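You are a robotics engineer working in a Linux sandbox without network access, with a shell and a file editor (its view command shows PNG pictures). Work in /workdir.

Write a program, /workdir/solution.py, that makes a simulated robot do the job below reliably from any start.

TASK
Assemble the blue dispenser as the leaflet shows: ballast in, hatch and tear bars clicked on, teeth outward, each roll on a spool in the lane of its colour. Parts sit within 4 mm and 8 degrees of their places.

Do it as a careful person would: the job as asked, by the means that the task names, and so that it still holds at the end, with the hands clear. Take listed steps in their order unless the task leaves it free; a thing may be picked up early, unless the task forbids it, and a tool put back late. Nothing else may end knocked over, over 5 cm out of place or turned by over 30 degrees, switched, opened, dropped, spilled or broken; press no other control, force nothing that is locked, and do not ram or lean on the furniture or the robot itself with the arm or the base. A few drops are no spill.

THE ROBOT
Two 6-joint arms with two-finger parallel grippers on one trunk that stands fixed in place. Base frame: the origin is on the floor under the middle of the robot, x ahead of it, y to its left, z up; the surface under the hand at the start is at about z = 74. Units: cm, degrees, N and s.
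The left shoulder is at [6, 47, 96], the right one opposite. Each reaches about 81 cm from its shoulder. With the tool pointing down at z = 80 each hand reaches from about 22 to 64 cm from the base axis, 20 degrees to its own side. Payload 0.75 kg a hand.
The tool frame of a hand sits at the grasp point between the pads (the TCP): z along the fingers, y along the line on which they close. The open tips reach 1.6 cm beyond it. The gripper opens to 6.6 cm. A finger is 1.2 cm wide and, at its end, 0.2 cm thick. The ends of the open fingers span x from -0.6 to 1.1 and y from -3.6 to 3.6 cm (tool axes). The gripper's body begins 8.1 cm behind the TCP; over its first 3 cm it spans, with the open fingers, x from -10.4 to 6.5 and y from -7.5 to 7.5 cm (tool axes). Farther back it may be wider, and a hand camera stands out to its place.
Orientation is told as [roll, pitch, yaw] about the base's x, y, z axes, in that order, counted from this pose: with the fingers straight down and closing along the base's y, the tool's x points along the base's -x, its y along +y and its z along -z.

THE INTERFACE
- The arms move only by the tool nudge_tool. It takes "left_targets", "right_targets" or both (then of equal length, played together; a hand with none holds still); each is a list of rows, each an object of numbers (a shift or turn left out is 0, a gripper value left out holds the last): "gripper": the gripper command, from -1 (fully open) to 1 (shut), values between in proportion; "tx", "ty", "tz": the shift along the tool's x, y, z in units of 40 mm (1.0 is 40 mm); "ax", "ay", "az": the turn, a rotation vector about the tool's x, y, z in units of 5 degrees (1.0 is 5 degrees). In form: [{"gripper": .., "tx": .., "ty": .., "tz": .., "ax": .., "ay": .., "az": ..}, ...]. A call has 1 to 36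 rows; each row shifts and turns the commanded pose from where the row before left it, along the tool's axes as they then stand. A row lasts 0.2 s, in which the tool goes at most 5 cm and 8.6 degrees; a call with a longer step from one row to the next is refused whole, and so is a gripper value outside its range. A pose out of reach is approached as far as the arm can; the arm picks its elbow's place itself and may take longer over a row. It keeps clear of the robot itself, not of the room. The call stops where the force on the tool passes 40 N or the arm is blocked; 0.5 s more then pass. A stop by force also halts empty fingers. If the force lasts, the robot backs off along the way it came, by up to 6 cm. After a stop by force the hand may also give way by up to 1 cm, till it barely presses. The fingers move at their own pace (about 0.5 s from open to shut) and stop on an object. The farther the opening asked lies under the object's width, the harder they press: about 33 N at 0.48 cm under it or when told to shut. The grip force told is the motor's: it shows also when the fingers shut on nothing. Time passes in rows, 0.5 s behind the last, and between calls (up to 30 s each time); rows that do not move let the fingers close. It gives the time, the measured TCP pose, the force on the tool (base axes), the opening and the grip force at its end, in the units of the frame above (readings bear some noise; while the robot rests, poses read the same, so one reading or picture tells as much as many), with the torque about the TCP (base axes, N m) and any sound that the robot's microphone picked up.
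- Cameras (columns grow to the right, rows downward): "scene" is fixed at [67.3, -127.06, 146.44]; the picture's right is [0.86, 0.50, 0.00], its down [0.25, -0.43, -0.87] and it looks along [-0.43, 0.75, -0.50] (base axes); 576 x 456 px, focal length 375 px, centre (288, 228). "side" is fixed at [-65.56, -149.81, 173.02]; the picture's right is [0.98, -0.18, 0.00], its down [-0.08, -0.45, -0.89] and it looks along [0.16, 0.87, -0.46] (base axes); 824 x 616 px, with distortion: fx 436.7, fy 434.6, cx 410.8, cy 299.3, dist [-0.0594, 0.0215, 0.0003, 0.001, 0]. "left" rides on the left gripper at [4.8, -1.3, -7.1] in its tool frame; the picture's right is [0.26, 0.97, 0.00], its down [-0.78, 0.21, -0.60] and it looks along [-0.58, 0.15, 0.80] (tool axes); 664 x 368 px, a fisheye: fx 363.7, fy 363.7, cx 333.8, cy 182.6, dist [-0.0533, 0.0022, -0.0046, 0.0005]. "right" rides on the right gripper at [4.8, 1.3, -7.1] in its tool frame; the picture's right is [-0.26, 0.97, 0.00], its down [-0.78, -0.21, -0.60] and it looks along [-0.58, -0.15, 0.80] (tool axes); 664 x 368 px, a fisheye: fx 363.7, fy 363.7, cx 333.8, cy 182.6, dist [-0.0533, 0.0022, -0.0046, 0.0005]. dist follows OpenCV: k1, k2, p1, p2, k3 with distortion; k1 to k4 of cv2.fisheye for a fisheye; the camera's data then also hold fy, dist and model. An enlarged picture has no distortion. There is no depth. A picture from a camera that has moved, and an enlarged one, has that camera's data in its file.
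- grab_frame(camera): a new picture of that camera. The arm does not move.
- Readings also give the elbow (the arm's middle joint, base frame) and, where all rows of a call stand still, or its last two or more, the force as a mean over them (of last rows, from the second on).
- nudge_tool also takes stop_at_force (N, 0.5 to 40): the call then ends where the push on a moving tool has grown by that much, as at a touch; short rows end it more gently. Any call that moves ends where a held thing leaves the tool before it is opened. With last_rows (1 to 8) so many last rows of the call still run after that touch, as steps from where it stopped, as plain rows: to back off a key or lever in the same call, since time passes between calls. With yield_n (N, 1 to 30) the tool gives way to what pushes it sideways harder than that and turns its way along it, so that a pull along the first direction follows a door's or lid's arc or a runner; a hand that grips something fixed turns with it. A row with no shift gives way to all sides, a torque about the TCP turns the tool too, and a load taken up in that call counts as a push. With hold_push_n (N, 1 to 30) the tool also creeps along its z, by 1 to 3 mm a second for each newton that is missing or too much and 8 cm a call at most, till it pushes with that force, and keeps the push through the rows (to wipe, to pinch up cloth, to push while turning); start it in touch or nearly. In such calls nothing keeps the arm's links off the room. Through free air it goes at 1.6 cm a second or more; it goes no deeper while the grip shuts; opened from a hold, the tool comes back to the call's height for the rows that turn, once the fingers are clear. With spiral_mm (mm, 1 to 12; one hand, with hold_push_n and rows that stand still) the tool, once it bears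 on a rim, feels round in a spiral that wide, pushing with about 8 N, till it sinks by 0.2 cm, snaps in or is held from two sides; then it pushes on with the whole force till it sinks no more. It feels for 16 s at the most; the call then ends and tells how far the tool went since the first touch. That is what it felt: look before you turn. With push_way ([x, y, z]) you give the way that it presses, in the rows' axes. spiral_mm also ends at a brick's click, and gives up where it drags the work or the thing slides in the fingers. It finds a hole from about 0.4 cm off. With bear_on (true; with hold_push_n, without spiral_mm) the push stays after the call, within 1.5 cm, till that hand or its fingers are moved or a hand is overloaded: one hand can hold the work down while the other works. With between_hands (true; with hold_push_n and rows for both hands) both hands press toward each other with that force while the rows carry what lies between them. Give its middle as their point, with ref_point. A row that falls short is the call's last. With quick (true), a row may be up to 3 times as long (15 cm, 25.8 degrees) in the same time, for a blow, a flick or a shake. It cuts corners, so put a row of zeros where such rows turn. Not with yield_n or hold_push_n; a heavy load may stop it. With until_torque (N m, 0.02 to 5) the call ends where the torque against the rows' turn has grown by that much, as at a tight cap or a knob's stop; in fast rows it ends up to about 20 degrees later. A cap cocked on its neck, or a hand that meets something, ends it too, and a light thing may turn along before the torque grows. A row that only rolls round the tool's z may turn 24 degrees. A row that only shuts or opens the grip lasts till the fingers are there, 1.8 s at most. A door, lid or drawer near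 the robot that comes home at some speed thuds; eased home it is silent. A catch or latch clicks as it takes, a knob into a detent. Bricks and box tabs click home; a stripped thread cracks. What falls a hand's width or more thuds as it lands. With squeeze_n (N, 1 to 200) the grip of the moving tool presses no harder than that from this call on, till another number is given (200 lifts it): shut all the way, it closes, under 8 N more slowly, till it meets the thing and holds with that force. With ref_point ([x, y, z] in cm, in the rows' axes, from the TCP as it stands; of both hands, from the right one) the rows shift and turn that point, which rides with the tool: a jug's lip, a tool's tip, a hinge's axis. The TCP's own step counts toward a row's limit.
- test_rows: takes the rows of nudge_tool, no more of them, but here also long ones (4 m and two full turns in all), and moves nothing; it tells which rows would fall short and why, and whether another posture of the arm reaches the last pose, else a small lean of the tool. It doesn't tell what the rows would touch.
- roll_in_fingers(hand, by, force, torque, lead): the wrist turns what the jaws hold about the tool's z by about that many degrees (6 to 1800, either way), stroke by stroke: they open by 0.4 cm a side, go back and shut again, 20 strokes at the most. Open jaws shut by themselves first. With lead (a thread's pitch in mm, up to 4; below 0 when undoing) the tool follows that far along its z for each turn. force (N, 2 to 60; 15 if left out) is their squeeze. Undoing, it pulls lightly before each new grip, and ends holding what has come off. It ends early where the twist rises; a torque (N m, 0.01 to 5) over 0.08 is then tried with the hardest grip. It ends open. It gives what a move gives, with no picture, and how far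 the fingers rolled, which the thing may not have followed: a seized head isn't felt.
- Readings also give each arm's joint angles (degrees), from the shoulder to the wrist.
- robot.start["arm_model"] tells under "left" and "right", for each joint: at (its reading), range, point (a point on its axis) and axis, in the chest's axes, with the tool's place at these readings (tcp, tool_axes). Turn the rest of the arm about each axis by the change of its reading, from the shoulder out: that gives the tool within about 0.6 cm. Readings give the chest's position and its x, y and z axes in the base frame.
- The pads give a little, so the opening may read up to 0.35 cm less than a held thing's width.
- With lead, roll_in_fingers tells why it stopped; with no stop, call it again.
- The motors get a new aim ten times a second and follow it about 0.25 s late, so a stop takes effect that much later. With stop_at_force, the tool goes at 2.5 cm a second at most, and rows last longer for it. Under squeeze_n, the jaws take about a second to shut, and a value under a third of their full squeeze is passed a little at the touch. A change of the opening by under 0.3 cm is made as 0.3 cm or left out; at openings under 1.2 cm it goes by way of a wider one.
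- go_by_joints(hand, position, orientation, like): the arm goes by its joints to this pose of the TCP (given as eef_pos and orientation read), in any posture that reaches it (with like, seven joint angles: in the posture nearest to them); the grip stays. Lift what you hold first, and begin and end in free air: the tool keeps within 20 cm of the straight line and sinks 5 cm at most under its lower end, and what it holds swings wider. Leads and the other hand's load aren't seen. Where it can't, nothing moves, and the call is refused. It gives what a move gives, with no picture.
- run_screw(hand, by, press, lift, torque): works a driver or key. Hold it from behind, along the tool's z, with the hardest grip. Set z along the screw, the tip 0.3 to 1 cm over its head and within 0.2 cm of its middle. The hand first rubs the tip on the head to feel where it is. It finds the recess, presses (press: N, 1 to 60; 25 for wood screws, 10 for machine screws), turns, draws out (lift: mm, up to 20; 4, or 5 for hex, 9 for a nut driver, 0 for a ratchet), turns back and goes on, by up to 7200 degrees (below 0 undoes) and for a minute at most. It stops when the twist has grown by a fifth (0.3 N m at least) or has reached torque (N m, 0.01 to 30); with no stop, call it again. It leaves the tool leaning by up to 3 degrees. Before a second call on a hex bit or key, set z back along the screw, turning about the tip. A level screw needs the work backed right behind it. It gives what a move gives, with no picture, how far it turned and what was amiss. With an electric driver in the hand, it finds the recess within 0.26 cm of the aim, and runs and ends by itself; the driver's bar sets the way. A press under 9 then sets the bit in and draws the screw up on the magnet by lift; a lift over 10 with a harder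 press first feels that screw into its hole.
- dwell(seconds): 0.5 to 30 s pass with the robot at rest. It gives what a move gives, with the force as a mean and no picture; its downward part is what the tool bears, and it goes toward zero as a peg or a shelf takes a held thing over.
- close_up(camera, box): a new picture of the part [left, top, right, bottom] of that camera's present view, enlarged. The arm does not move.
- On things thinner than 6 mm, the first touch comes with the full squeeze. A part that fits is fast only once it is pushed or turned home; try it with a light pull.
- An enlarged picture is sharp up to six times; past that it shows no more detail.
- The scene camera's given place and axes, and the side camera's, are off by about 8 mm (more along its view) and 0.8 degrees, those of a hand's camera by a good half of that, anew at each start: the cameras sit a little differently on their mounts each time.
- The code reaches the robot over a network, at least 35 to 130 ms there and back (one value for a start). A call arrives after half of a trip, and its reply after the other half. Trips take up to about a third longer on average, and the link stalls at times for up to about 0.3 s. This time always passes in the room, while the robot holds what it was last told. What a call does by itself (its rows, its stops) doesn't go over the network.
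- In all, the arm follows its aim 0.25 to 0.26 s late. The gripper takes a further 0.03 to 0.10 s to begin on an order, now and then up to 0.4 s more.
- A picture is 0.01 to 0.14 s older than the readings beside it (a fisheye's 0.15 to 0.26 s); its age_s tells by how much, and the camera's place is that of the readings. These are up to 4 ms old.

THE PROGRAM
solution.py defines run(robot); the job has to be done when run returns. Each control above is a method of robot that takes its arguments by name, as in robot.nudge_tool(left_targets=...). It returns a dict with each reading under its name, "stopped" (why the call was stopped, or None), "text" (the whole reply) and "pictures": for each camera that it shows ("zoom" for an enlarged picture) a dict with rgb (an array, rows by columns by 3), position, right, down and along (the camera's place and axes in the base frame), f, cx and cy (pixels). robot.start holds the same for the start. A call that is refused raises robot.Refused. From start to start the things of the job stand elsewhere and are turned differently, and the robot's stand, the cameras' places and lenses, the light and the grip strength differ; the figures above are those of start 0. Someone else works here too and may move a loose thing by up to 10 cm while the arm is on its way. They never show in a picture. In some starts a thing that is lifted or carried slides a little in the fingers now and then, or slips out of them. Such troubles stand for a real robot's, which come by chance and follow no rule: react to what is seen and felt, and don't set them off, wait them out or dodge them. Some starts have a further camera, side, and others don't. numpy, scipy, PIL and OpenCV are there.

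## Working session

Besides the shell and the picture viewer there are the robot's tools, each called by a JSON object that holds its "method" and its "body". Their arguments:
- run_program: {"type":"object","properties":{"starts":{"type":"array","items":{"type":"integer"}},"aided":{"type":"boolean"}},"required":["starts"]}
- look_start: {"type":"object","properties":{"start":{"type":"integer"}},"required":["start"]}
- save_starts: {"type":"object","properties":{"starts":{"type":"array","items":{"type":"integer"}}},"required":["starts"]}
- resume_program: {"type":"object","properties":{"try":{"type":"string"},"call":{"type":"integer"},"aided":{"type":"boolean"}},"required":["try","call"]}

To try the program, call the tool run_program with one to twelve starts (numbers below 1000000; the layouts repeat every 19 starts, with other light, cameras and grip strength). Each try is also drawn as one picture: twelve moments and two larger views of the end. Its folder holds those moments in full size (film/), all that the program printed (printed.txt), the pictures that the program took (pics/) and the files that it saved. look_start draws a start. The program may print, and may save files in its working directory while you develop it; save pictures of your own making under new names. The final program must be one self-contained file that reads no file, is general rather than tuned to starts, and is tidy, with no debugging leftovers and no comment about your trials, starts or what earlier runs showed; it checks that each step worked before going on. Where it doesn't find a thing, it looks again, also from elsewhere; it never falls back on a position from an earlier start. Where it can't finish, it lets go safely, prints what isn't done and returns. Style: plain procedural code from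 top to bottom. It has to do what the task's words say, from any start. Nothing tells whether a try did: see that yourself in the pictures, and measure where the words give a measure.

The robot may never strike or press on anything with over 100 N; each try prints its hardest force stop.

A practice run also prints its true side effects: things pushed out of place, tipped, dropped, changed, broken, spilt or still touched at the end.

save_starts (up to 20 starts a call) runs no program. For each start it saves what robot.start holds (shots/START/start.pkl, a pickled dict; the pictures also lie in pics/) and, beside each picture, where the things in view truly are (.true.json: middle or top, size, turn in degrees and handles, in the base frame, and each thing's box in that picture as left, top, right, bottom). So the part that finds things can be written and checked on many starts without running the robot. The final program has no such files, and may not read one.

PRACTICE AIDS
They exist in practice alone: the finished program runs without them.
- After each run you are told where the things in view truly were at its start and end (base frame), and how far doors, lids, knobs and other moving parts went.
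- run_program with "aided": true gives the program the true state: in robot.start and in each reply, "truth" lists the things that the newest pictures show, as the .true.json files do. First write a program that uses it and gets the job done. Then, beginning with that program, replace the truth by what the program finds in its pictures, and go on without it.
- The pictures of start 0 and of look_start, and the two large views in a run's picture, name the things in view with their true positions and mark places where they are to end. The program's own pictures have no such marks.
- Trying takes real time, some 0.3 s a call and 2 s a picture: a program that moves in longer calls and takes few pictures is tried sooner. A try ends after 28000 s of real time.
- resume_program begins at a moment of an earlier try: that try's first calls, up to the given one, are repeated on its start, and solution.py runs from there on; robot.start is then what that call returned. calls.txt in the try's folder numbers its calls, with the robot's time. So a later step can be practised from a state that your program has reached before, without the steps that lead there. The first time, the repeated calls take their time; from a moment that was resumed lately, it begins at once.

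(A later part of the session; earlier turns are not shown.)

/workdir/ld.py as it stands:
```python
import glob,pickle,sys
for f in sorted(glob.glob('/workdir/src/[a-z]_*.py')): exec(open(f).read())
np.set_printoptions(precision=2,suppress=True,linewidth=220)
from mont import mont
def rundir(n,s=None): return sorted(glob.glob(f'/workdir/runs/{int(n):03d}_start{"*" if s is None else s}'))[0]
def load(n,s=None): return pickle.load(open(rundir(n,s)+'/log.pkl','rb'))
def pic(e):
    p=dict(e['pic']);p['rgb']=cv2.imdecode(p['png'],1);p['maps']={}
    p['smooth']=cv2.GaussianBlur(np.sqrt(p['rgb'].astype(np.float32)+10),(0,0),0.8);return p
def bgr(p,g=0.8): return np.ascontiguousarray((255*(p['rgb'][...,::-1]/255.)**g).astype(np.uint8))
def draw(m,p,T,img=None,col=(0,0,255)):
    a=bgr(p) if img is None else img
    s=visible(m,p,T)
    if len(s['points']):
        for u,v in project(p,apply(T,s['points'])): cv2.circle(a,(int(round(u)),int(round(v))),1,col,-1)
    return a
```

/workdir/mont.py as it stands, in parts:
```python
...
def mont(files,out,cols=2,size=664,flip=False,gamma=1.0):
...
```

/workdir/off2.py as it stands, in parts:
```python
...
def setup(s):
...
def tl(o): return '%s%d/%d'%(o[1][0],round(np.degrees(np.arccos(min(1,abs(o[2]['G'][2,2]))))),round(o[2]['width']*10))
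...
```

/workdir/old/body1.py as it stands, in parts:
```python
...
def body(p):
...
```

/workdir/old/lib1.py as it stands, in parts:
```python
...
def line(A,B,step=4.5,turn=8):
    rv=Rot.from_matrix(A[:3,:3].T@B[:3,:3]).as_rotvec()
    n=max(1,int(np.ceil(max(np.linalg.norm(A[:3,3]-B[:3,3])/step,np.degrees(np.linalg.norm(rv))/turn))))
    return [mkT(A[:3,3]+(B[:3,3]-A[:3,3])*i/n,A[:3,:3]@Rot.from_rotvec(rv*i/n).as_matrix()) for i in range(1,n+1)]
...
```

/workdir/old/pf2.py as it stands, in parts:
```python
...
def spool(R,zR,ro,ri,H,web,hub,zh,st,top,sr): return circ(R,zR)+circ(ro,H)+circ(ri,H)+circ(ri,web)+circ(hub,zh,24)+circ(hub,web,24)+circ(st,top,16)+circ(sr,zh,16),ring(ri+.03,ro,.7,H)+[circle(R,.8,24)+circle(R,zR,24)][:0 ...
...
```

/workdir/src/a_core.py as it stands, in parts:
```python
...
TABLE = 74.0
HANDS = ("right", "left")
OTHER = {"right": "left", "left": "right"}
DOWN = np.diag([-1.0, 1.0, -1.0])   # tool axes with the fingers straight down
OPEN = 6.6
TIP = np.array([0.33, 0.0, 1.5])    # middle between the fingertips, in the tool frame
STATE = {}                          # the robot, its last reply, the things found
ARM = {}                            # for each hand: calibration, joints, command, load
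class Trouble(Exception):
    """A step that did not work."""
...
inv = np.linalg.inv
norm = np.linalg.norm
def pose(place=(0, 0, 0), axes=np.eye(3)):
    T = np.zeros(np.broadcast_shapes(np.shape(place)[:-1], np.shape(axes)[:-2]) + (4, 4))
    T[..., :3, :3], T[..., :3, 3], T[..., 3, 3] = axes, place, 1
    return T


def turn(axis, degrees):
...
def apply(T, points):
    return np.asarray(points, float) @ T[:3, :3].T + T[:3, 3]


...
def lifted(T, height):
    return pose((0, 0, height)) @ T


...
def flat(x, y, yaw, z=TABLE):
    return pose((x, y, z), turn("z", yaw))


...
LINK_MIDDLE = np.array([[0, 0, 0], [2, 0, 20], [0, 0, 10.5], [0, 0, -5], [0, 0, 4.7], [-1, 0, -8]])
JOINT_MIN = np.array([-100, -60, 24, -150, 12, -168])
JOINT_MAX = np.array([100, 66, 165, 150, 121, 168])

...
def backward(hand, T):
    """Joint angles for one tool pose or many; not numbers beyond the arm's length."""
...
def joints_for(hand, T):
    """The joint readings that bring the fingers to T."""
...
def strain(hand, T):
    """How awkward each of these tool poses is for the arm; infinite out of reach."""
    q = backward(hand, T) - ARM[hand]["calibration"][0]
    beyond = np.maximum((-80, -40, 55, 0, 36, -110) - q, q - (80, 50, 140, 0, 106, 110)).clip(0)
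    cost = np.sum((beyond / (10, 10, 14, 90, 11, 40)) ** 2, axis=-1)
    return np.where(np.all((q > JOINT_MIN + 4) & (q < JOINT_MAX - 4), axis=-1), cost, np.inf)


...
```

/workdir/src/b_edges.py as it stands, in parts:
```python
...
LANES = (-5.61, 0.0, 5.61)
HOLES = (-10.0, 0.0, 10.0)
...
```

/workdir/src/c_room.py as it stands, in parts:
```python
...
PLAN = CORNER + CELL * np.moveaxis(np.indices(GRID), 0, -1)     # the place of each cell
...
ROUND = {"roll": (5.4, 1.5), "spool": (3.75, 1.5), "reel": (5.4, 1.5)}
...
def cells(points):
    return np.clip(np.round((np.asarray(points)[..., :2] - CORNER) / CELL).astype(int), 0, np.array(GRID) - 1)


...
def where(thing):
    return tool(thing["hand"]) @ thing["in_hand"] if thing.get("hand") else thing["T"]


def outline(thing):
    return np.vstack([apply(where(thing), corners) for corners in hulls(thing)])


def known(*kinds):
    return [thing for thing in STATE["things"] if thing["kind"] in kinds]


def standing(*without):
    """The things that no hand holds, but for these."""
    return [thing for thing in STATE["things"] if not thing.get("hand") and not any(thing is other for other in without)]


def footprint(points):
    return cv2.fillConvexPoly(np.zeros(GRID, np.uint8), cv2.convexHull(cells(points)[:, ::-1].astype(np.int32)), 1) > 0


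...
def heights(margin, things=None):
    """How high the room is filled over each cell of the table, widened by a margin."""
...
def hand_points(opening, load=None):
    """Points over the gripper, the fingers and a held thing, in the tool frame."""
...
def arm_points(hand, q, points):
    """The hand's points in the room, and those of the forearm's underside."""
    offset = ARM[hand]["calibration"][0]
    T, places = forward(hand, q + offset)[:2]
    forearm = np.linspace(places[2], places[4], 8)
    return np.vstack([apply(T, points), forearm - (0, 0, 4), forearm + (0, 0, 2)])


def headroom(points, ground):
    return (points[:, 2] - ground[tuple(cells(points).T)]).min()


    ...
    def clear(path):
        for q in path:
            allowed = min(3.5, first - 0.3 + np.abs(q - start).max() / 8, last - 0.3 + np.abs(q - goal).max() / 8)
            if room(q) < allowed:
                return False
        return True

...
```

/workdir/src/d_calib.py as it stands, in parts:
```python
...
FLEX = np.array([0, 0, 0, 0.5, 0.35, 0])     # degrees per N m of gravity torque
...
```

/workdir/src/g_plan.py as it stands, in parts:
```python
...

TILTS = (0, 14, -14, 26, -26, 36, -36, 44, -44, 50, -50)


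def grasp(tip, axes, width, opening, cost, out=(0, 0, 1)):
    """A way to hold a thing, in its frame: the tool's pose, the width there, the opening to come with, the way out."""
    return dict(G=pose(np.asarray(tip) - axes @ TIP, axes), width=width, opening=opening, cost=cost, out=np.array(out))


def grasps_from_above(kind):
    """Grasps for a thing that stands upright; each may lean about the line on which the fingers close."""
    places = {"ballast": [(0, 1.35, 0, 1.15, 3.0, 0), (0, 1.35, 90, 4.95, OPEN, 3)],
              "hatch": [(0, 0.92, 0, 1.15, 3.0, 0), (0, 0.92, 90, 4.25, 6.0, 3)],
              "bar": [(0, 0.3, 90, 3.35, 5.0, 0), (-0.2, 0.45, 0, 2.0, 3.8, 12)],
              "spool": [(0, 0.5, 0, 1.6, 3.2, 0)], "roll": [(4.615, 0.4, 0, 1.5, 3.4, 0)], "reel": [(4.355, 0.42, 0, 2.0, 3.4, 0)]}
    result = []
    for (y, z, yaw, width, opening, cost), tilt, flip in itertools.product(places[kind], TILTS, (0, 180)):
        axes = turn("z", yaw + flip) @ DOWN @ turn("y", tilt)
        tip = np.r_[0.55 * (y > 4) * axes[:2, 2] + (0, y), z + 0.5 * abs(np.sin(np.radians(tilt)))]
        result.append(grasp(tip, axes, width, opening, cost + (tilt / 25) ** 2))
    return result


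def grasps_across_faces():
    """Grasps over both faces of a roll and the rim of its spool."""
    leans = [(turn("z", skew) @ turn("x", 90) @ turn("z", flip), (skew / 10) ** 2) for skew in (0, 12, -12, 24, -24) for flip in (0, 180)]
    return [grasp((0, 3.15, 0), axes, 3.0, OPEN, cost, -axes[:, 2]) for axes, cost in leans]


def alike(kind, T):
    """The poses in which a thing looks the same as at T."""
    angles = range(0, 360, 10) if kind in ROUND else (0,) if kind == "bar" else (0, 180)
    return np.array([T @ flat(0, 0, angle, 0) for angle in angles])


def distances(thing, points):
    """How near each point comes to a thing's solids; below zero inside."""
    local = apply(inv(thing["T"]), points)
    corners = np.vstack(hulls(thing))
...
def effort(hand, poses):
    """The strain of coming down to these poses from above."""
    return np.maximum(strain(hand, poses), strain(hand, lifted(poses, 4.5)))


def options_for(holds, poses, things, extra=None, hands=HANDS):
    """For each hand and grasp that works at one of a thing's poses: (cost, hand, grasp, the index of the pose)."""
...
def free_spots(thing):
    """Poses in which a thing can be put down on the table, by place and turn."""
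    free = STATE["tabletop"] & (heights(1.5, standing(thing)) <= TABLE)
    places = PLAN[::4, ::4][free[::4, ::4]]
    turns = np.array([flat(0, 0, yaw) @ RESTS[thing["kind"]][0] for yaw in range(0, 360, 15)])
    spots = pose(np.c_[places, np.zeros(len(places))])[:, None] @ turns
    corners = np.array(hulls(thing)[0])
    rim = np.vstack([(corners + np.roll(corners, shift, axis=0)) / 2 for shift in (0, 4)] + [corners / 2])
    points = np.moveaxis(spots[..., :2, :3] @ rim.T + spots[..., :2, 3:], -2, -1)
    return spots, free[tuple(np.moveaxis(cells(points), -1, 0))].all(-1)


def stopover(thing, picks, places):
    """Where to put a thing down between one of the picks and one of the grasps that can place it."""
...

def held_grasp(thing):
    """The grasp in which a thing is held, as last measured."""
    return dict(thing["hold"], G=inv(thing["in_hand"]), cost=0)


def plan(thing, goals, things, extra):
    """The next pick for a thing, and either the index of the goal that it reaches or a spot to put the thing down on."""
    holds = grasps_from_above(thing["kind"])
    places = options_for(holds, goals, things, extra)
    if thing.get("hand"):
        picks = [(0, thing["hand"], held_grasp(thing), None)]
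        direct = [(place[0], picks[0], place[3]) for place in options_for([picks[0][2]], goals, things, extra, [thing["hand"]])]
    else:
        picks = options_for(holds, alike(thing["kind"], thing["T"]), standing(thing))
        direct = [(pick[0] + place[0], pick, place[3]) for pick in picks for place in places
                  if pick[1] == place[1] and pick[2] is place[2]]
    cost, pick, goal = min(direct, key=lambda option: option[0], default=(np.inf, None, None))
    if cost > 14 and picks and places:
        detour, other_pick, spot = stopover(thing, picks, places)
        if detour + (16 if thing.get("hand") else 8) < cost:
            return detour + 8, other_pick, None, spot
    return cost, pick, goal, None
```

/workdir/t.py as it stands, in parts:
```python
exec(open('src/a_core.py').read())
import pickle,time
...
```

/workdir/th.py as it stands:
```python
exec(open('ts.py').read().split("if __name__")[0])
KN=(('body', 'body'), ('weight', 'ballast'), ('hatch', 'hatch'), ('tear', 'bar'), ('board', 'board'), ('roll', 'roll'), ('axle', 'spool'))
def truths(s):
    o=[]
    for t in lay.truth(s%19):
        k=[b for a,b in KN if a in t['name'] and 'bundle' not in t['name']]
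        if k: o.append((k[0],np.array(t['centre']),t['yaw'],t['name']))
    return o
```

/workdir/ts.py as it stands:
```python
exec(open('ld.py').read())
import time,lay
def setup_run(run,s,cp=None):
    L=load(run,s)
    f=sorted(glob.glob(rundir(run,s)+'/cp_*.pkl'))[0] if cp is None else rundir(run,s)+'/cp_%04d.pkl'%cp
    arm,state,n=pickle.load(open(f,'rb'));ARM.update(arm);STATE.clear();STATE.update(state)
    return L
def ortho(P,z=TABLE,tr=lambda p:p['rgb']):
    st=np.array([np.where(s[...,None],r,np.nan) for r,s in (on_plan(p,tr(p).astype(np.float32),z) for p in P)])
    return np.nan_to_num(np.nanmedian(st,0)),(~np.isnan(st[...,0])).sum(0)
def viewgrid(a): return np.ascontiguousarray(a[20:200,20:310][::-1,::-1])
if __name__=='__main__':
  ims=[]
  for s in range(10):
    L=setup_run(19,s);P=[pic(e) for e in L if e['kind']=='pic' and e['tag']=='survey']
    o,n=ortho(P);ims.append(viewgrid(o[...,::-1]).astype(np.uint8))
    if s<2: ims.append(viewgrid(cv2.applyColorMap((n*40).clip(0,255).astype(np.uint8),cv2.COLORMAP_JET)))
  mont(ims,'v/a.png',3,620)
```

```bash
cd /workdir && cat > t5.py <<'EOF'
exec(open('off2.py').read().split("if __name__=='__main__':\n  for s")[0])
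for s,kind,j,h in ((17,'hatch',0,'left'),(12,'hatch',0,'right')):
    setup(s); t=sorted(known(kind),key=lambda t:t['T'][0,3])[j]; B=known('body')[0]['T']
    for hold in grasps_from_above(kind):
        T=t['T']@hold['G']
        if not np.isnan(backward(h,T)[1]): print('  ',tl((0,h,hold)),backward(h,T),backward(h,lifted(T,4.5)),T[:3,2],T[:3,0])
EOF
time python3 t5.py; python3 - <<'EOF'
import pickle
d=pickle.load(open('/workdir/shots/0/start.pkl','rb'))
for j in d['arm_model']['left']['joints'] if 'joints' in d['arm_model']['left'] else d['arm_model']['left'].items(): print(j)
EOF
```

```text
   l36/42 [-36.84  64.91  46.48  12.51  33.83 159.93] [-36.84  60.11  47.13  11.33  37.88 161.39] [ 0.53 -0.25 -0.81] [ 0.73 -0.34  0.59]
   l36/42 [-36.73  66.11  43.21  11.78  35.83 -19.14] [-36.73  61.43  43.72  10.73  39.92 -17.81] [ 0.53 -0.25 -0.81] [-0.73  0.34 -0.59]
   l44/42 [-37.32  61.5   57.62  26.44  19.45 145.95] [-37.32  56.25  58.88  22.2   23.1  150.49] [ 0.63 -0.29 -0.72] [ 0.65 -0.3   0.69]
   l44/42 [-37.22  62.    55.57  24.44  20.81 -31.87] [-37.22  56.85  56.69  20.73  24.54 -27.85] [ 0.63 -0.29 -0.72] [-0.65  0.3  -0.69]
   l50/42 [-37.66  60.51  63.4   55.24  11.79 117.11] [-37.66  54.92  65.12  42.66  14.35 130.03] [ 0.69 -0.32 -0.64] [ 0.58 -0.27  0.77]
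   l50/42 [-37.56  60.67  61.89  50.1   12.55 -57.57] [-37.56  55.18  63.47  39.03  15.35 -46.17] [ 0.69 -0.32 -0.64] [-0.58  0.27 -0.77]
   r44/12 [ 13.27  75.    29.54  44.24  57.34 103.56] [ 13.27  69.33  32.27  42.99  59.47 105.94] [ 0.23  0.66 -0.72] [0.23 0.68 0.69]
   r44/12 [ 13.66  75.89  26.8   43.36  58.41 -74.62] [ 13.66  70.25  29.52  42.19  60.56 -72.31] [ 0.23  0.66 -0.72] [-0.23 -0.68 -0.69]
   r50/12 [12.03 73.55 35.78 54.06 54.17 94.18] [12.03 67.65 38.91 52.5  55.83 96.89] [ 0.25  0.72 -0.64] [0.21 0.61 0.77]
   r50/12 [ 12.38  73.77  34.32  53.31  54.64 -84.34] [ 12.38  67.95  37.29  51.76  56.37 -81.6 ] [ 0.25  0.72 -0.64] [-0.21 -0.61 -0.77]
   r36/42 [  32.41   75.65   24.49  -32.12   59.78 -117.08] [  32.41   70.58   26.06  -31.11   62.76 -119.16] [ 0.56 -0.19 -0.81] [ 0.76 -0.26  0.59]
   r36/42 [ 32.01  78.68  17.59 -30.89  62.88  60.24] [ 32.01  73.36  19.7  -30.1   65.63  58.44] [ 0.56 -0.19 -0.81] [-0.76  0.26 -0.59]
   r44/42 [  34.14   70.91   37.96  -45.51   51.17 -103.64] [  34.14   65.55   39.93  -43.68   53.58 -106.63] [ 0.66 -0.23 -0.72] [ 0.68 -0.23  0.69]
   r44/42 [ 33.77  71.47  35.89 -44.58  52.    74.68] [ 33.77  66.2   37.71 -42.81  54.48  71.71] [ 0.66 -0.23 -0.72] [-0.68  0.23 -0.69]
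   r50/42 [ 35.33  69.97  43.26 -56.33  48.4  -93.25] [ 35.33  64.3   45.77 -54.1   50.2  -96.67] [ 0.72 -0.25 -0.64] [ 0.61 -0.21  0.77]
   r50/42 [ 34.99  70.09  41.95 -55.44  48.8   85.21] [ 34.99  64.52  44.29 -53.22  50.69  81.77] [ 0.72 -0.25 -0.64] [-0.61  0.21 -0.77]
('at', [30.49, -0.31, 0.01, 83.69, 0.09, 97.35, 30.38])
('range', [[-175.0, 175.0], [-104.0, 70.0], [0.0, 0.0], [2.0, 178.0], [-175.0, 175.0], [-105.0, 126.0], [-175.0, 175.0]])
('point', [[6.0, 47.0, -4.8], [6.0, 47.0, 0.0], [6.0, 47.0, 0.0], [10.99, 44.06, 30.03], [28.11, 33.98, 32.34], [36.67, 28.94, 33.49], [36.55, 29.0, 23.02]])
('axis', [[0.0, 0.0, -1.0], [0.5074, 0.8617, 0.0], [0.0, 0.0, 0.0], [0.5074, 0.8617, 0.0], [-0.856, 0.504, -0.1153], [0.5075, 0.8616, -0.0016], [0.0118, -0.0051, 0.9999]])
('slides', [False, False, False, False, False, False, False])
('tcp', [36.44, 29.04, 13.52])
('tool_axes', [[-0.9999, 0.0013, 0.011], [0.0014, 1.0, 0.005], [-0.011, 0.0051, -0.9999]])
real	0m1.243s
user	0m1.320s
sys	0m0.112s
```

```bash
cd /workdir && cp -r src old/src2 && python3 - <<'EOF'
import re
p='src/a_core.py';s=open(p).read()
s=s.replace("JOINT_MAX = np.array([100, 66, 165, 150, 121, 168])","JOINT_MAX = np.array([100, 70, 165, 150, 121, 170])").replace("JOINT_MIN = np.array([-100, -60, 24, -150, 12, -168])","JOINT_MIN = np.array([-100, -60, 24, -150, 12, -170])")
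open(p,'w').write(s)
p='src/g_plan.py';s=open(p).read()
a=s.index('TILTS =');b=s.index('def alike')
s=s[:a]+'''TILTS = (0, 14, -14, 26, -26, 36, -36, 44, -44, 50, -50)
# Where the fingertips go (x, y, z), the turn of the line on which they close, the width there, the opening, a cost.
PINCHES = {"ballast": [(0, 0, 1.35, 0, 1.15, 3.0, 0), (0, 0, 1.35, 90, 4.95, OPEN, 5)],
           "hatch": [(0, 0, 0.92, 0, 1.15, 3.0, 0), (0, 0, 0.92, 90, 4.25, 6.0, 5)],
           "bar": [(0, 0, 0.3, 90, 3.35, 5.0, 0)], "spool": [(0, 0, 0.5, 0, 1.6, 3.2, 0)],
           "roll": [(0, 4.615, 0.4, 0, 1.5, 3.4, 0)], "reel": [(0, 4.355, 0.42, 0, 2.0, 3.4, 0)]}
ROUGH_PINCHES = {"ballast": [(x, 0, 0.35, 0, 2.75, 4.6, 0) for x in (-3.8, 3.8)],
                 "hatch": [(x, 0, 0.3, 0, 3.7, 5.4, 0) for x in (-4.2, 4.2)],
                 "bar": [(0, 0, 0.3, 90, 3.35, 4.3, 1), (0, -0.2, 0.35, 0, 2.0, 3.6, 0)]}


def grasp(tip, axes, width, opening, cost, out=(0, 0, 1), rough=False):
    """A way to hold a thing, in its frame: the tool's pose, the width there, the opening to come with, the way out."""
    return dict(G=pose(np.asarray(tip) - axes @ TIP, axes), width=width, opening=opening, cost=cost, out=np.array(out), rough=rough)


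def grasps_from_above(kind, rough=False):
    """Grasps for a thing that stands upright; each may lean about the line on which the fingers close.
    Rough ones are also askew: they only serve to fetch a thing out of a tight place."""
    pinches = PINCHES[kind] + rough * ROUGH_PINCHES.get(kind, [])
    errors = list(itertools.product((0, 15, -15, 30, -30), (0, 10, -10, 20, -20))) if rough else [(0, 0)]
    result = []
    for (x, y, z, yaw, width, opening, cost), (skew, slant), tilt, flip in itertools.product(pinches, errors, TILTS, (0, 180)):
        axes = turn("z", yaw + flip + skew) @ turn("x", slant) @ DOWN @ turn("y", tilt)
        tip = np.r_[0.55 * (y > 4) * axes[:2, 2] + (x, y), z + 0.5 * abs(axes[2, 0]) + 0.5 * opening * abs(axes[2, 1])]
        cost = cost + (tilt / 25) ** 2 + (skew / 12) ** 2 + (slant / 6) ** 2
        result.append(grasp(tip, axes, width, opening, cost, rough=rough))
    return result


def grasps_across_faces():
    """Grasps over both faces of a roll and the rim of its spool."""
    leans = [(turn("z", skew) @ turn("x", 90) @ turn("z", flip), (skew / 10) ** 2) for skew in (0, 12, -12, 24, -24) for flip in (0, 180)]
    return [grasp((0, 3.15, 0), axes, 3.0, OPEN, cost, -axes[:, 2]) for axes, cost in leans]


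'''+s[b:]
a=s.index('def held_grasp')
s=s[:a]+'''def held_grasp(thing):
    """The grasp in which a thing is held, as last measured."""
    return dict(thing["hold"], G=inv(thing["in_hand"]), cost=0)


def either_way_up(T):
    return np.vstack([alike("roll", T), alike("roll", T @ pose(axes=turn("y", 180)))])


def meeting(thing, offers):
    """Where the other hand can take a round thing over, in one of the offered (cost, grasp).
    Returns the thing's pose there, the turn of the thing to which the grasp applies, and the grasp."""
    giver, taker, given = thing["hand"], OTHER[thing["hand"]], held_grasp(thing)
    leaving = cKDTree(np.vstack([apply(pose(back * given["out"]) @ given["G"], hand_points(opening))
                                 for back, opening in ((0, given["width"]), (0, given["opening"]), (2, given["opening"]))]))
    options = []
    for (cost, hold), spin in itertools.product(offers, either_way_up(np.eye(4))):
        own = hand_points(hold["opening"])
        coming = [apply(spin @ pose(back * hold["out"]) @ hold["G"], own) for back in (0, 3, 6)]
        room = min((leaving.query(points, distance_upper_bound=6)[0] + 0.15 * own[:, 2]).min() for points in coming)
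        if room > 1.4:
            options.append((cost + hold["cost"] / 2 + 2 / room, spin, hold))
    angles = STATE["random"].uniform((-180, 90 if thing["kind"] == "reel" else 0, -180), (180, 90, 180), (6000, 3))
    poses = pose(STATE["random"].uniform((24, -14, 87), (48, 14, 104), (6000, 3)),
                 Rotation.from_euler("ZYZ", angles, degrees=True).as_matrix())

    def awkward(hand, hold, at):
        cost = np.maximum(*(strain(hand, at @ pose(back * hold["out"]) @ hold["G"]) for back in (0, 6)))
        return cost + (np.arccos(at[..., 2, 1].clip(-1, 1)) / 0.6) ** 2 * (hold["out"][2] < 0.5)

    giving = awkward(giver, given, poses) + (poses[:, 2, 3] - 87) / 10
    best = np.argsort(giving)[:400]
    totals = np.array([cost + giving[best] + awkward(taker, hold, poses[best] @ spin) for cost, spin, hold in options])
    ground = heights(2.0)
    for i, j in zip(*np.unravel_index(np.argsort(totals, axis=None)[:300], totals.shape)) if options else ():
        T, (_, spin, hold) = poses[best[j]], options[i]
        if totals[i, j] < np.inf and all(
                headroom(arm_points(hand, joints_for(hand, P), hand_points(OPEN, load)), ground) > 3.5
                for hand, P, load in ((giver, T @ given["G"], thing), (taker, T @ spin @ hold["G"], None))):
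            return T, spin, hold
    raise Trouble("the hands find no way to pass the %s" % thing["kind"])


def plan(thing, goals, things, extra):
    """The pick to begin with, and what to do once the thing is held: ("place", the index of a goal),
    ("put down", a spot on the table) or ("pass", the grasps that the other hand may use)."""
    kind = thing["kind"]
    holds = grasps_across_faces() if kind == "reel" else grasps_from_above(kind)
    places = options_for(holds, goals, things, extra)
    if thing.get("hand"):
        hold = held_grasp(thing)
        picks = [(0, thing["hand"], hold, None)]
        fit_for_it = not hold["rough"] and (kind != "reel" or hold["out"][2] < 0.5)
        ways = [(place[0], picks[0], "place", place[3]) for place in options_for([hold] * fit_for_it, goals, things, extra, [thing["hand"]])]
    else:
        poses, near = alike(kind, thing["T"]), standing(thing)
        picks = options_for(grasps_from_above(kind) if kind == "reel" else holds, poses, near) \\
            or options_for(grasps_from_above(kind, True), poses, near)[:20]
        ways = [(pick[0] + place[0], pick, "place", place[3]) for pick in picks for place in places
                if pick[1] == place[1] and pick[2] is place[2]]
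    detour = 16 if thing.get("hand") else 8
    for pick in picks if kind in ("roll", "reel") and places else ():
        offers = [(place[0], place[2]) for place in places if place[1] != pick[1]]
        ways.append((pick[0] + offers[0][0] + detour + 6, pick, "pass", offers[:10]) if offers
                    else (pick[0] + places[0][0] + 2 * detour + 12, pick, "pass", [(0, hold) for hold in holds]))
    if picks and places and kind != "reel" and all(way[0] > 14 for way in ways):
        cost, pick, spot = stopover(thing, picks, places)
        ways += [(cost + detour, pick, "put down", spot)] * (spot is not None)
    if not ways:
        raise Trouble("no grasp brings the %s to its place" % kind)
    return min(ways, key=lambda way: way[0])[1:]
'''
open(p,'w').write(s)
EOF
cat > off2.py <<'EOF'
exec(open('th.py').read())
def setup(s):
    STATE.clear();STATE.update(things=[],random=np.random.default_rng(0))
    for h in HANDS: ARM[h]=dict(calibration=np.array([np.zeros(6),FLEX,np.zeros(6)]),holds=None,opening=6.6,q=np.array([0,0,90,0,90,0.]))
    seen=[]
    for k,c,yaw,name in truths(s):
        z=c[2] if k in ROUND else 74.13 if k=='body' else 74
        t=dict(kind=k,T=flat(c[0],c[1],yaw,z),name=name)
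        if k=='bar': t['T']=t['T']@pose((0,.3,0))
        if k=='roll': t['lane']=['cream','purple','red'].index(name.split()[0])
        STATE['things'].append(t)
    STATE['clutter']=TABLE+np.where(PLAN[...,0]<18.5,9.5,0.)
    STATE['tabletop']=footprint(np.vstack([outline(t) for t in standing()]))
def tl(o): return '%s%d/%d%s'%(o[1][0],round(np.degrees(np.arccos(min(1,abs(o[2]['G'][2,2]))))),round(o[2]['width']*10),'!'*o[2]['rough'])
def sim(t,goals,things,extra):
    out=[]
    for _ in range(8):
        try: pick,act,arg=plan(t,goals,things,extra)
        except Trouble as e: t['hand']=None;return ' '.join(out)+' NONE %s'%e
        if not t.get('hand'):
            out.append('%s(%.0f)'%(tl(pick),pick[0]));t.update(hand=pick[1],hold=pick[2],in_hand=inv(pick[2]['G']));continue
        if act=='place':
            T=goals[arg]@inv(t['in_hand']);out.append('=%.0f/%.0f'%(np.degrees(np.arccos(-T[2,2])),effort(t['hand'],T)));t['T']=goals[arg];t['hand']=None;return ' '.join(out)
        if act=='put down': t['T']=arg;t['hand']=None;out.append('>[%d,%d]'%tuple(arg[:2,3]))
        else:
            t0=time.time()
            try: T,spin,hold=meeting(t,arg)
            except Trouble as e: t['hand']=None;return ' '.join(out)+' NOMEET'
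            g=t['hand'];o=OTHER[g]
            out.append('pass[%d,%d,%d top%.0f s%.0f,%.0f %.0fs]'%(*T[:3,3],np.degrees(np.arccos((T@spin)[2,1])),strain(g,T@inv(t['in_hand'])),strain(o,T@spin@hold['G']),time.time()-t0))
            t.update(hand=o,hold=hold,in_hand=inv(hold['G']))
    t['hand']=None
    return 'LOOP'
if __name__=='__main__':
  for s in map(int,sys.argv[1:]):
    t0=time.time();setup(s);body=known('body')[0];B=body['T'];o=[]
    t=known('ballast')[0];o.append('W '+sim(t,alike('ballast',B@pose((0,-5.36,2.3))),standing(t),.4));t['T']=B@pose((0,-5.36,1.05))
    t=known('hatch')[0];o.append('H '+sim(t,alike('hatch',B@pose((0,-5.36,3.34))),standing(t),.6))
    left=list(LANES)
    for t in sorted(known('bar'),key=lambda t:t['T'][0,3]):
        G=np.array([B@pose((x,-9.525,6.99)) for x in left]);o.append('B '+sim(t,G,standing(t),.8));left.pop(int(norm(G[:,:3,3]-t['T'][:3,3],axis=1).argmin()))
    board=known('board')[0]
    for t in sorted(known('roll'),key=lambda t:t['lane']):
        S=[x for x in known('spool') if x['T'][2,3]>76.5]
        if not S:
            sp=known('spool')[0];G=np.vstack([alike('spool',board['T']@pose((0,y,2.7))) for y in HOLES]);o.append('S '+sim(sp,G,standing(sp),1));S=[sp]
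        G=np.vstack([alike('roll',lifted(x['T'],1.3)) for x in S]);o.append('\n    R '+sim(t,G,standing(t),1.5))
        sp=min(S,key=lambda x:norm(x['T'][:2,3]-t['T'][:2,3]));STATE['things']=standing(sp);t['kind']='reel';t['T']=sp['T']
        G=either_way_up(B@pose((LANES[t['lane']],3.77,6.92),turn('y',90)));o.append('L '+sim(t,G,standing(t),1.0))
    print(s,'%.0fs'%(time.time()-t0),' | '.join(o),flush=True)
EOF
(python3 off2.py 0 1 2 3 4 5 6 7 8 9 > o1.txt 2>&1 & python3 off2.py 10 11 12 13 14 15 16 17 18 > o2.txt 2>&1; wait; cat o1.txt o2.txt)
```

```text
Traceback (most recent call last):
  File "/workdir/off2.py", line 49, in <module>
    G=either_way_up(B@pose((LANES[t['lane']],3.77,6.92),turn('y',90)));o.append('L '+sim(t,G,standing(t),1.0))
                                                                                     ~~~^^^^^^^^^^^^^^^^^^^^^
  File "/workdir/off2.py", line 18, in sim
    try: pick,act,arg=plan(t,goals,things,extra)
                      ~~~~^^^^^^^^^^^^^^^^^^^^^^
  File "<string>", line 174, in plan
TypeError: can't multiply sequence by non-int of type 'numpy.bool'
Traceback (most recent call last):
  File "/workdir/off2.py", line 49, in <module>
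    G=either_way_up(B@pose((LANES[t['lane']],3.77,6.92),turn('y',90)));o.append('L '+sim(t,G,standing(t),1.0))
                                                                                     ~~~^^^^^^^^^^^^^^^^^^^^^
  File "/workdir/off2.py", line 18, in sim
    try: pick,act,arg=plan(t,goals,things,extra)
                      ~~~~^^^^^^^^^^^^^^^^^^^^^^
  File "<string>", line 174, in plan
TypeError: can't multiply sequence by non-int of type 'numpy.bool'
```

```bash
cd /workdir && python3 - <<'EOF'
p='src/g_plan.py';s=open(p).read()
s=s.replace('''cost=cost, out=np.array(out), rough=rough)''','''cost=cost, out=np.array(out), rough=rough)''')
s=s.replace('''        fit_for_it = not hold["rough"] and (kind != "reel" or hold["out"][2] < 0.5)
        ways = [(place[0], picks[0], "place", place[3]) for place in options_for([hold] * fit_for_it, goals, things, extra, [thing["hand"]])]
''','''        usable = [] if hold["rough"] or (kind == "reel" and not across_faces(hold)) else [hold]
        ways = [(place[0], picks[0], "place", place[3]) for place in options_for(usable, goals, things, extra, [thing["hand"]])]
''')
s=s.replace('''(np.arccos(at[..., 2, 1].clip(-1, 1)) / 0.6) ** 2 * (hold["out"][2] < 0.5)''','''across_faces(hold) * (np.arccos(at[..., 2, 1].clip(-1, 1)) / 0.6) ** 2''')
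s=s.replace('''def alike(kind, T):''','''def across_faces(hold):
    return abs(hold["out"][2]) < 0.5


def alike(kind, T):''')
open(p,'w').write(s)
EOF
(python3 off2.py 0 1 2 3 4 5 6 7 8 9 > o1.txt 2>&1 & python3 off2.py 10 11 12 13 14 15 16 17 18 > o2.txt 2>&1; wait; cat o1.txt o2.txt)
```

```text
0 20s W r14/12(1) =14/1 | H r26/12(4) =26/0 | B r14/34(1) =14/0 | B r0/34(1) =0/0 | B r0/34(2) =0/1 | 
    R r44/15(3) =44/2 | L l0/20(0) pass[26,-2,95 top8 s1,0 1s] =40/2 | 
    R l14/15(1) =14/0 | L l0/20(0) pass[24,0,95 top17 s1,0 1s] =40/0 | S l0/16(0) =0/0 | 
    R l0/15(0) =0/0 | L l0/20(0) pass[24,6,92 top18 s1,0 1s] =30/0
1 23s W r14/12(1) =14/0 | H r14/12(1) =14/0 | B r0/34(0) =0/0 | B r0/34(0) >[28,-9] l14/34(1) =14/0 | B r14/34(1) >[28,-9] l14/34(1) =14/0 | 
    R r0/15(0) >[32,-13] l26/15(1) =26/0 | L l26/20(1) pass[24,0,90 top6 s1,0 1s] pass[27,-5,88 top28 s0,0 1s] =40/0 | S l0/16(0) =0/0 | 
    R l36/15(3) =36/0 | L r44/20(3) pass[35,10,90 top0 s1,0 1s] =40/2 | S l0/16(0) =0/0 | 
    R l0/15(0) =0/0 | L l0/20(0) pass[24,3,89 top6 s1,0 1s] =30/0
2 16s W r14/12(1) =14/1 | H r14/12(1) =14/0 | B r0/34(0) =0/0 | B r0/34(0) =0/1 | B r26/34(3) =26/3 | 
    R r44/15(3) =44/5 | L l0/20(0) pass[25,-6,89 top8 s1,0 1s] pass[27,-5,88 top28 s0,0 1s] =30/0 | 
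    R l0/15(0) =0/0 | L l0/20(0) pass[24,6,92 top18 s1,0 1s] =40/0 | 
    R l26/15(1) =26/1 | L l36/20(2) pass[34,6,87 top26 s0,0 1s] =30/0
3 18s W r14/12(1) =14/0 | H r0/12(1) =0/0 | B r0/34(0) =0/0 | B r0/34(0) =0/0 | B r26/34(2) =26/0 | 
    R r0/15(0) =0/0 | L l0/20(0) pass[27,-2,91 top1 s1,0 1s] =20/0 | 
    R l0/15(0) =0/0 | L l0/20(0) pass[24,-2,90 top2 s1,0 1s] =20/0 | 
    R l14/15(1) =14/0 | L l14/20(1) pass[30,-1,89 top14 s1,0 1s] =10/0
4 30s W r26/12(1) =26/0 | H r36/37!(5) >[50,-19] r26/12(1) =26/0 | B r0/34(0) =0/0 | B r26/34(1) =26/0 | B r26/34(1) >[32,-13] l26/34(2) =26/0 | 
    R r0/15(0) pass[33,11,89 top60 s1,1 1s] =26/0 | L l0/20(0) pass[24,0,95 top17 s1,0 1s] pass[30,1,88 top39 s0,0 1s] =30/0 | 
    R l26/15(1) =26/0 | L l26/20(1) pass[30,-11,93 top13 s1,0 1s] =40/3 | S l0/16(0) =0/0 | 
    R l0/15(0) =0/0 | L l0/20(0) pass[26,-1,89 top2 s1,0 1s] =30/0
5 21s W r26/12(1) =26/1 | H r14/12(1) =14/1 | B r14/34(1) =14/1 | B r14/34(5) =14/2 | B r26/34(4) >[56,-41] r26/34(1) =26/0 | 
    R r26/15(1) =26/0 | L l26/20(1) pass[29,9,87 top22 s0,0 1s] =0/0 | 
    R l14/15(1) =14/0 | L l0/20(0) pass[24,0,95 top17 s1,0 1s] =0/0 | 
    R r26/15(1) =26/1 | L l44/20(3) pass[41,-7,91 top8 s1,0 1s] =0/0
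6 17s W r0/12(0) =0/0 | H r14/12(1) =14/0 | B r14/34(1) =14/0 | B r0/34(0) =0/0 | B r0/34(1) =0/0 | 
    R r36/15(2) =36/0 | L l0/20(0) pass[27,-2,91 top1 s1,0 1s] =30/0 | 
    R l0/15(0) =0/0 | L l0/20(0) pass[24,-2,90 top2 s1,0 1s] =30/0 | S l14/16(1) =14/0 | 
    R l0/15(0) =0/0 | L l0/20(0) pass[24,6,92 top18 s1,0 1s] =30/0
7 35s W r14/12(1) >[34,5] l14/12(1) =14/0 | H r14/12(1) >[34,5] l14/12(1) =14/0 | B r14/34(1) =14/0 | B r14/34(1) >[32,3] l0/34(0) =0/0 | B r14/34(1) >[32,3] l14/34(1) =14/0 | 
    R r0/15(0) >[42,-13] l36/15(3) =36/0 | L l0/20(0) pass[25,-6,89 top8 s1,0 1s] pass[27,-5,88 top28 s0,0 1s] =30/0 | 
    R l0/15(0) =0/0 | L l0/20(0) pass[25,-1,94 top2 s1,0 1s] pass[25,13,88 top34 s0,0 1s] =40/0 | S l14/16(1) =14/0 | 
    R l0/15(0) =0/0 | L l0/20(0) pass[24,-3,94 top0 s1,0 1s] =40/1
8 21s W r0/12(0) =0/0 | H r14/12(1) =14/0 | B r0/34(0) =0/0 | B r0/34(0) =0/0 | B r0/34(1) =0/0 | 
    R r26/15(1) =26/0 | L l0/20(0) pass[26,-2,95 top8 s1,0 1s] =20/0 | 
    R l36/15(3) =36/0 | L l0/20(0) pass[24,0,95 top17 s1,0 1s] =0/0 | 
    R l14/15(1) =14/0 | L l26/20(1) pass[24,6,92 top18 s1,0 1s] =0/0
9 38s W r0/12(0) =0/0 | H r0/12(0) =0/0 | B r0/34(1) =0/0 | B r37/34!(5) >[30,-19] r0/34(0) =0/0 | B r26/34(1) >[42,-19] r14/34(1) =14/0 | 
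    R r26/15(1) =26/0 | L l0/20(0) NOMEET | 
    R l0/15(0) =0/0 | L l0/20(0) NOMEET | 
    R l0/15(0) =0/0 | L l0/20(0) pass[27,-3,98 top9 s1,0 1s] =20/0
10 23s W r26/12(2) =26/1 | H r26/12(2) =26/1 | B r0/34(1) =0/1 | B r14/34(1) >[34,-7] r26/34(1) =26/0 | B  NONE no grasp brings the bar to its place | 
    R r44/15(2) =44/1 | L l0/20(0) pass[26,-4,91 top1 s1,0 1s] =40/0 | 
    R l0/15(0) =0/0 | L l0/20(0) pass[24,0,95 top7 s1,0 1s] =52/3 | S l0/16(0) =0/0 | 
    R l0/15(0) =0/0 | L r44/20(4) pass[35,-1,88 top2 s1,0 1s] =42/2
11 32s W r14/12(1) =14/0 | H r14/12(2) =14/0 | B r0/34(1) =0/1 | B r0/34(0) >[34,-23] r26/34(1) =26/0 | B r0/34(0) >[52,-25] r36/34(2) =36/1 | 
    R r26/15(1) =26/0 | L l0/20(0) pass[26,-2,95 top8 s1,0 1s] =0/0 | 
    R l0/15(0) =0/0 | L l0/20(0) pass[27,0,90 top2 s1,0 1s] =0/0 | S r36/16(3) =36/3 | 
    R l0/15(0) =0/0 | L l0/20(0) pass[24,6,92 top18 s1,0 1s] =20/0
12 18s W r0/12(0) =0/0 | H r28/37!(6) >[56,-35] r0/12(0) =0/0 | B r0/34(0) =0/0 | B r14/34(1) =14/0 | B r0/34(0) =0/0 | 
    R r0/15(0) =0/0 | L l0/20(0) pass[27,-2,91 top1 s1,0 1s] =30/0 | 
    R l26/15(1) =26/0 | L l26/20(1) pass[32,-2,90 top9 s1,0 1s] =10/0 | S r14/16(1) =14/0 | 
    R l0/15(0) =0/0 | L l0/20(0) pass[24,6,92 top18 s1,0 1s] =0/0
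13 18s W r14/12(1) =14/0 | H r14/12(1) =14/0 | B r0/34(0) =0/0 | B r0/34(1) =0/1 | B r14/34(1) =14/0 | 
    R r50/15(3) =50/3 | L l0/20(0) pass[26,-4,89 top8 s1,0 1s] =30/0 | 
    R l14/15(1) =14/0 | L l0/20(0) pass[27,0,90 top2 s1,0 1s] =30/0 | 
    R l14/15(1) =14/1 | L l26/20(1) pass[26,-12,93 top8 s1,0 1s] =40/0
14 38s W r0/12(0) >[32,-9] l26/12(1) =26/0 | H l14/12(1) =14/0 | B r14/34(1) =14/0 | B l0/34(1) =0/0 | B r26/20!(1) >[32,1] l14/34(1) =14/0 | 
    R r0/15(0) >[34,-1] l0/15(0) =0/0 | L l0/20(0) pass[26,-4,89 top8 s1,0 1s] pass[27,-5,88 top28 s0,0 1s] =20/0 | 
    R l0/15(0) =0/0 | L l0/20(0) pass[25,-1,94 top2 s1,0 1s] =52/2 | 
    R l14/15(1) =14/0 | L l0/20(0) pass[24,3,89 top6 s1,0 1s] =40/2
15 24s W r0/12(0) =0/0 | H r28/37!(4) >[42,-33] r0/12(0) =0/0 | B r0/34(0) =0/0 | B r14/34(1) =14/0 | B r26/34(1) =26/0 | 
    R r26/15(1) =26/3 | L l0/20(0) pass[26,-2,95 top8 s1,0 1s] =0/0 | 
    R l26/15(1) =26/1 | L l36/20(2) pass[26,9,91 top25 s1,0 1s] =0/0 | S l0/16(0) =0/0 | 
    R l0/15(0) =0/0 | L l0/20(0) pass[24,6,92 top18 s1,0 1s] =0/0
16 20s W r0/12(0) =0/0 | H r0/12(0) =0/0 | B r14/34(1) =14/0 | B r0/34(1) =0/0 | B r14/34(1) =14/0 | 
    R r36/15(2) =36/1 | L l0/20(0) NOMEET | 
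    R l14/15(1) =14/0 | L l0/20(0) pass[24,0,95 top17 s1,0 1s] =20/0 | 
    R l14/15(1) =14/1 | L l26/20(1) pass[24,6,92 top18 s1,0 1s] =0/0
17 37s W r36/50(5) >[58,-25] r14/12(1) =14/0 | H LOOP | B r0/34(0) =0/0 | B r14/34(1) =14/0 | B r36/34(2) =36/4 | 
    R r26/15(1) =26/1 | L l0/20(0) pass[26,-4,89 top8 s1,0 1s] =0/0 | 
    R l0/15(0) =0/0 | L l0/20(0) pass[27,0,90 top2 s1,0 1s] =0/0 | 
    R l0/15(0) =0/0 | L l0/20(0) pass[24,6,92 top18 s1,0 1s] =30/0
18 24s W r14/12(1) =14/0 | H r14/12(1) =14/0 | B r0/34(0) =0/0 | B r14/34(1) =14/0 | B r0/34(0) >[28,-13] l26/34(1) =26/0 | 
    R r50/15(3) =50/5 | L l0/20(0) NOMEET | 
    R l0/15(0) =0/0 | L l0/20(0) NOMEET | 
    R l0/15(0) =0/0 | L l0/20(0) pass[27,-3,98 top9 s1,0 1s] =20/0
```

```bash
cd /workdir && python3 - <<'EOF'
p='src/g_plan.py';s=open(p).read()
s=s.replace('''"bar": [(0, 0, 0.3, 90, 3.35, 5.0, 0)], "spool"''','''"bar": [(0, 0, 0.3, 90, 3.35, 5.0, 0), (0, -0.3, 0.35, 0, 2.0, 3.8, 20)],
           "spool"''')
s=s.replace('''(0, -0.2, 0.35, 0, 2.0, 3.6, 0)]}''','''(0, -0.3, 0.35, 0, 2.0, 3.3, 0)]}''')
a=s.index('    angles = STATE["random"].uniform((-180, 90 if');b=s.index('def plan(')
s=s[:a]+'''    angles = STATE["random"].uniform((-180, 90 if thing["kind"] == "reel" else 0, -180), (180, 90, 180), (20000, 3))
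    poses = pose(STATE["random"].uniform((26, -20, 84), (50, 20, 104), (20000, 3)),
                 Rotation.from_euler("ZYZ", angles, degrees=True).as_matrix())
    ground = heights(2.0)

    def awkward(hand, hold, at):
        cost = np.maximum(*(strain(hand, at @ pose(back * hold["out"]) @ hold["G"]) for back in (0, 6)))
        return cost + across_faces(hold) * (np.arccos(at[..., 2, 1].clip(-1, 1)) / 0.6) ** 2

    def in_free_air(hand, T, load=None):
        return headroom(arm_points(hand, joints_for(hand, T), hand_points(OPEN, load)), ground) > 3

    giving = awkward(giver, given, poses) + (poses[:, 2, 3] - 84) / 6 + 2 * ~STATE["tabletop"][tuple(cells(poses[:, :3, 3]).T)]
    best = [i for i in np.argsort(giving)[:1200] if giving[i] < np.inf and in_free_air(giver, poses[i] @ given["G"], thing)]
    totals = np.array([cost + giving[best] + awkward(taker, hold, poses[best] @ spin) for cost, spin, hold in options])
    for i, j in zip(*np.unravel_index(np.argsort(totals, axis=None)[:1000], totals.shape)) if totals.size else ():
        T, (_, spin, hold) = poses[best[j]], options[i]
        if totals[i, j] < np.inf and in_free_air(taker, T @ spin @ hold["G"]):
            return T, spin, hold
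    raise Trouble("the hands find no way to pass the %s" % thing["kind"])


'''+s[b:]
open(p,'w').write(s)
s=open('off2.py').read().replace("    return 'LOOP'","    return ' '.join(out)+' LOOP'");open('off2.py','w').write(s)
EOF
(python3 off2.py 9 10 16 > o1.txt 2>&1 & python3 off2.py 17 18 4 > o2.txt 2>&1; wait; cat o1.txt o2.txt); cat ts.py | head -40
```

```text
9 40s W r0/12(0) =0/0 | H r0/12(0) =0/0 | B r0/34(1) =0/0 | B r37/34!(5) >[30,-19] r0/34(0) =0/0 | B r26/34(1) >[42,-19] r14/34(1) =14/0 | 
    R r26/15(1) =26/0 | L l0/20(0) pass[26,8,89 top22 s1,0 2s] =40/0 | 
    R l0/15(0) =0/0 | L l0/20(0) pass[29,1,91 top23 s1,0 2s] =30/0 | 
    R l0/15(0) =0/0 | L l0/20(0) pass[27,-14,90 top9 s2,0 2s] =20/0
10 32s W r26/12(2) =26/1 | H r26/12(2) =26/1 | B r0/34(1) =0/1 | B r14/34(1) >[34,-7] r26/34(1) =26/0 | B r36/20(12) =36/0 | 
    R r44/15(2) =44/1 | L l0/20(0) pass[28,-6,92 top1 s1,0 2s] =40/0 | 
    R l0/15(0) =0/0 | L l0/20(0) pass[29,4,89 top12 s1,0 2s] =52/3 | S l0/16(0) =0/0 | 
    R l0/15(0) =0/0 | L r44/20(4) pass[36,18,87 top21 s0,0 2s] =42/2
16 22s W r0/12(0) =0/0 | H r0/12(0) =0/0 | B r14/34(1) =14/0 | B r0/34(1) =0/0 | B r14/34(1) =14/0 | 
    R r36/15(2) =36/1 | L l0/20(0) pass[29,-8,93 top5 s1,0 2s] =40/1 | 
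    R l14/15(1) =14/0 | L l0/20(0) pass[31,-2,92 top17 s1,0 2s] =20/0 | 
    R l14/15(1) =14/1 | L l26/20(1) pass[31,9,90 top29 s0,0 2s] =0/0
17 36s W r36/50(5) >[58,-25] r14/12(1) =14/0 | H l41/42!(13) >[60,3] l28/37!(4) >[58,3] l28/37!(3) >[58,3] l28/37!(3) >[58,3] LOOP | B r0/34(0) =0/0 | B r14/34(1) =14/0 | B r36/34(2) =36/4 | 
    R r26/15(1) =26/1 | L l0/20(0) pass[29,8,87 top29 s1,0 2s] =0/0 | 
    R l0/15(0) =0/0 | L l0/20(0) pass[29,6,89 top27 s1,0 2s] =0/0 | 
    R l0/15(0) =0/0 | L l0/20(0) pass[30,7,89 top23 s1,0 2s] =30/0
18 30s W r14/12(1) =14/0 | H r14/12(1) =14/0 | B r0/34(0) =0/0 | B r14/34(1) =14/0 | B r0/34(0) >[28,-13] l26/34(1) =26/0 | 
    R r50/15(3) =50/5 | L l0/20(0) pass[29,7,90 top38 s1,0 2s] pass[27,-17,84 top45 s0,0 2s] =10/0 | 
    R l0/15(0) =0/0 | L l0/20(0) pass[27,-14,90 top9 s2,0 2s] =40/0 | 
    R l0/15(0) =0/0 | L l0/20(0) pass[26,1,90 top22 s1,0 2s] =20/0
4 34s W r26/12(1) =26/0 | H r36/37!(5) >[50,-19] r26/12(1) =26/0 | B r0/34(0) =0/0 | B r26/34(1) =26/0 | B r26/34(1) >[32,-13] l26/34(2) =26/0 | 
    R r0/15(0) pass[33,-17,86 top49 s1,2 2s] =14/0 | L l0/20(0) pass[30,-6,88 top5 s2,0 2s] pass[35,-12,84 top38 s0,0 2s] =30/0 | 
    R l26/15(1) =26/0 | L l26/20(1) pass[41,-16,87 top20 s1,0 2s] =40/3 | S l0/16(0) =0/0 | 
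    R l0/15(0) =0/0 | L l0/20(0) pass[30,-1,88 top7 s1,0 2s] =30/0
exec(open('ld.py').read())
import time,lay
def setup_run(run,s,cp=None):
    L=load(run,s)
    f=sorted(glob.glob(rundir(run,s)+'/cp_*.pkl'))[0] if cp is None else rundir(run,s)+'/cp_%04d.pkl'%cp
    arm,state,n=pickle.load(open(f,'rb'));ARM.update(arm);STATE.clear();STATE.update(state)
    return L
def ortho(P,z=TABLE,tr=lambda p:p['rgb']):
    st=np.array([np.where(s[...,None],r,np.nan) for r,s in (on_plan(p,tr(p).astype(np.float32),z) for p in P)])
    return np.nan_to_num(np.nanmedian(st,0)),(~np.isnan(st[...,0])).sum(0)
def viewgrid(a): return np.ascontiguousarray(a[20:200,20:310][::-1,::-1])
if __name__=='__main__':
  ims=[]
  for s in range(10):
    L=setup_run(19,s);P=[pic(e) for e in L if e['kind']=='pic' and e['tag']=='survey']
    o,n=ortho(P);ims.append(viewgrid(o[...,::-1]).astype(np.uint8))
    if s<2: ims.append(viewgrid(cv2.applyColorMap((n*40).clip(0,255).astype(np.uint8),cv2.COLORMAP_JET)))
  mont(ims,'v/a.png',3,620)
```

```bash
cd /workdir && python3 - <<'EOF'
exec(open('ts.py').read().split("if __name__")[0])
ims=[]
for s in (0,2,4,5,8,9):
    L=setup_run(19,s);P=[pic(e) for e in L if e['kind']=='pic' and e['tag']=='survey']
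    o,n=ortho(P);im=viewgrid(o[...,::-1]).astype(np.uint8);im=cv2.resize(im,None,fx=2,fy=2)
    for x in (20,25,30): cv2.line(im,(0,int((199-x*2)*2)),(30,int((199-x*2)*2)),(0,255,255),1)
    ims.append(im)
mont(ims,'v/a.png',3,620)
EOF
```

```text
<string>:10: RuntimeWarning: All-NaN slice encountered
```

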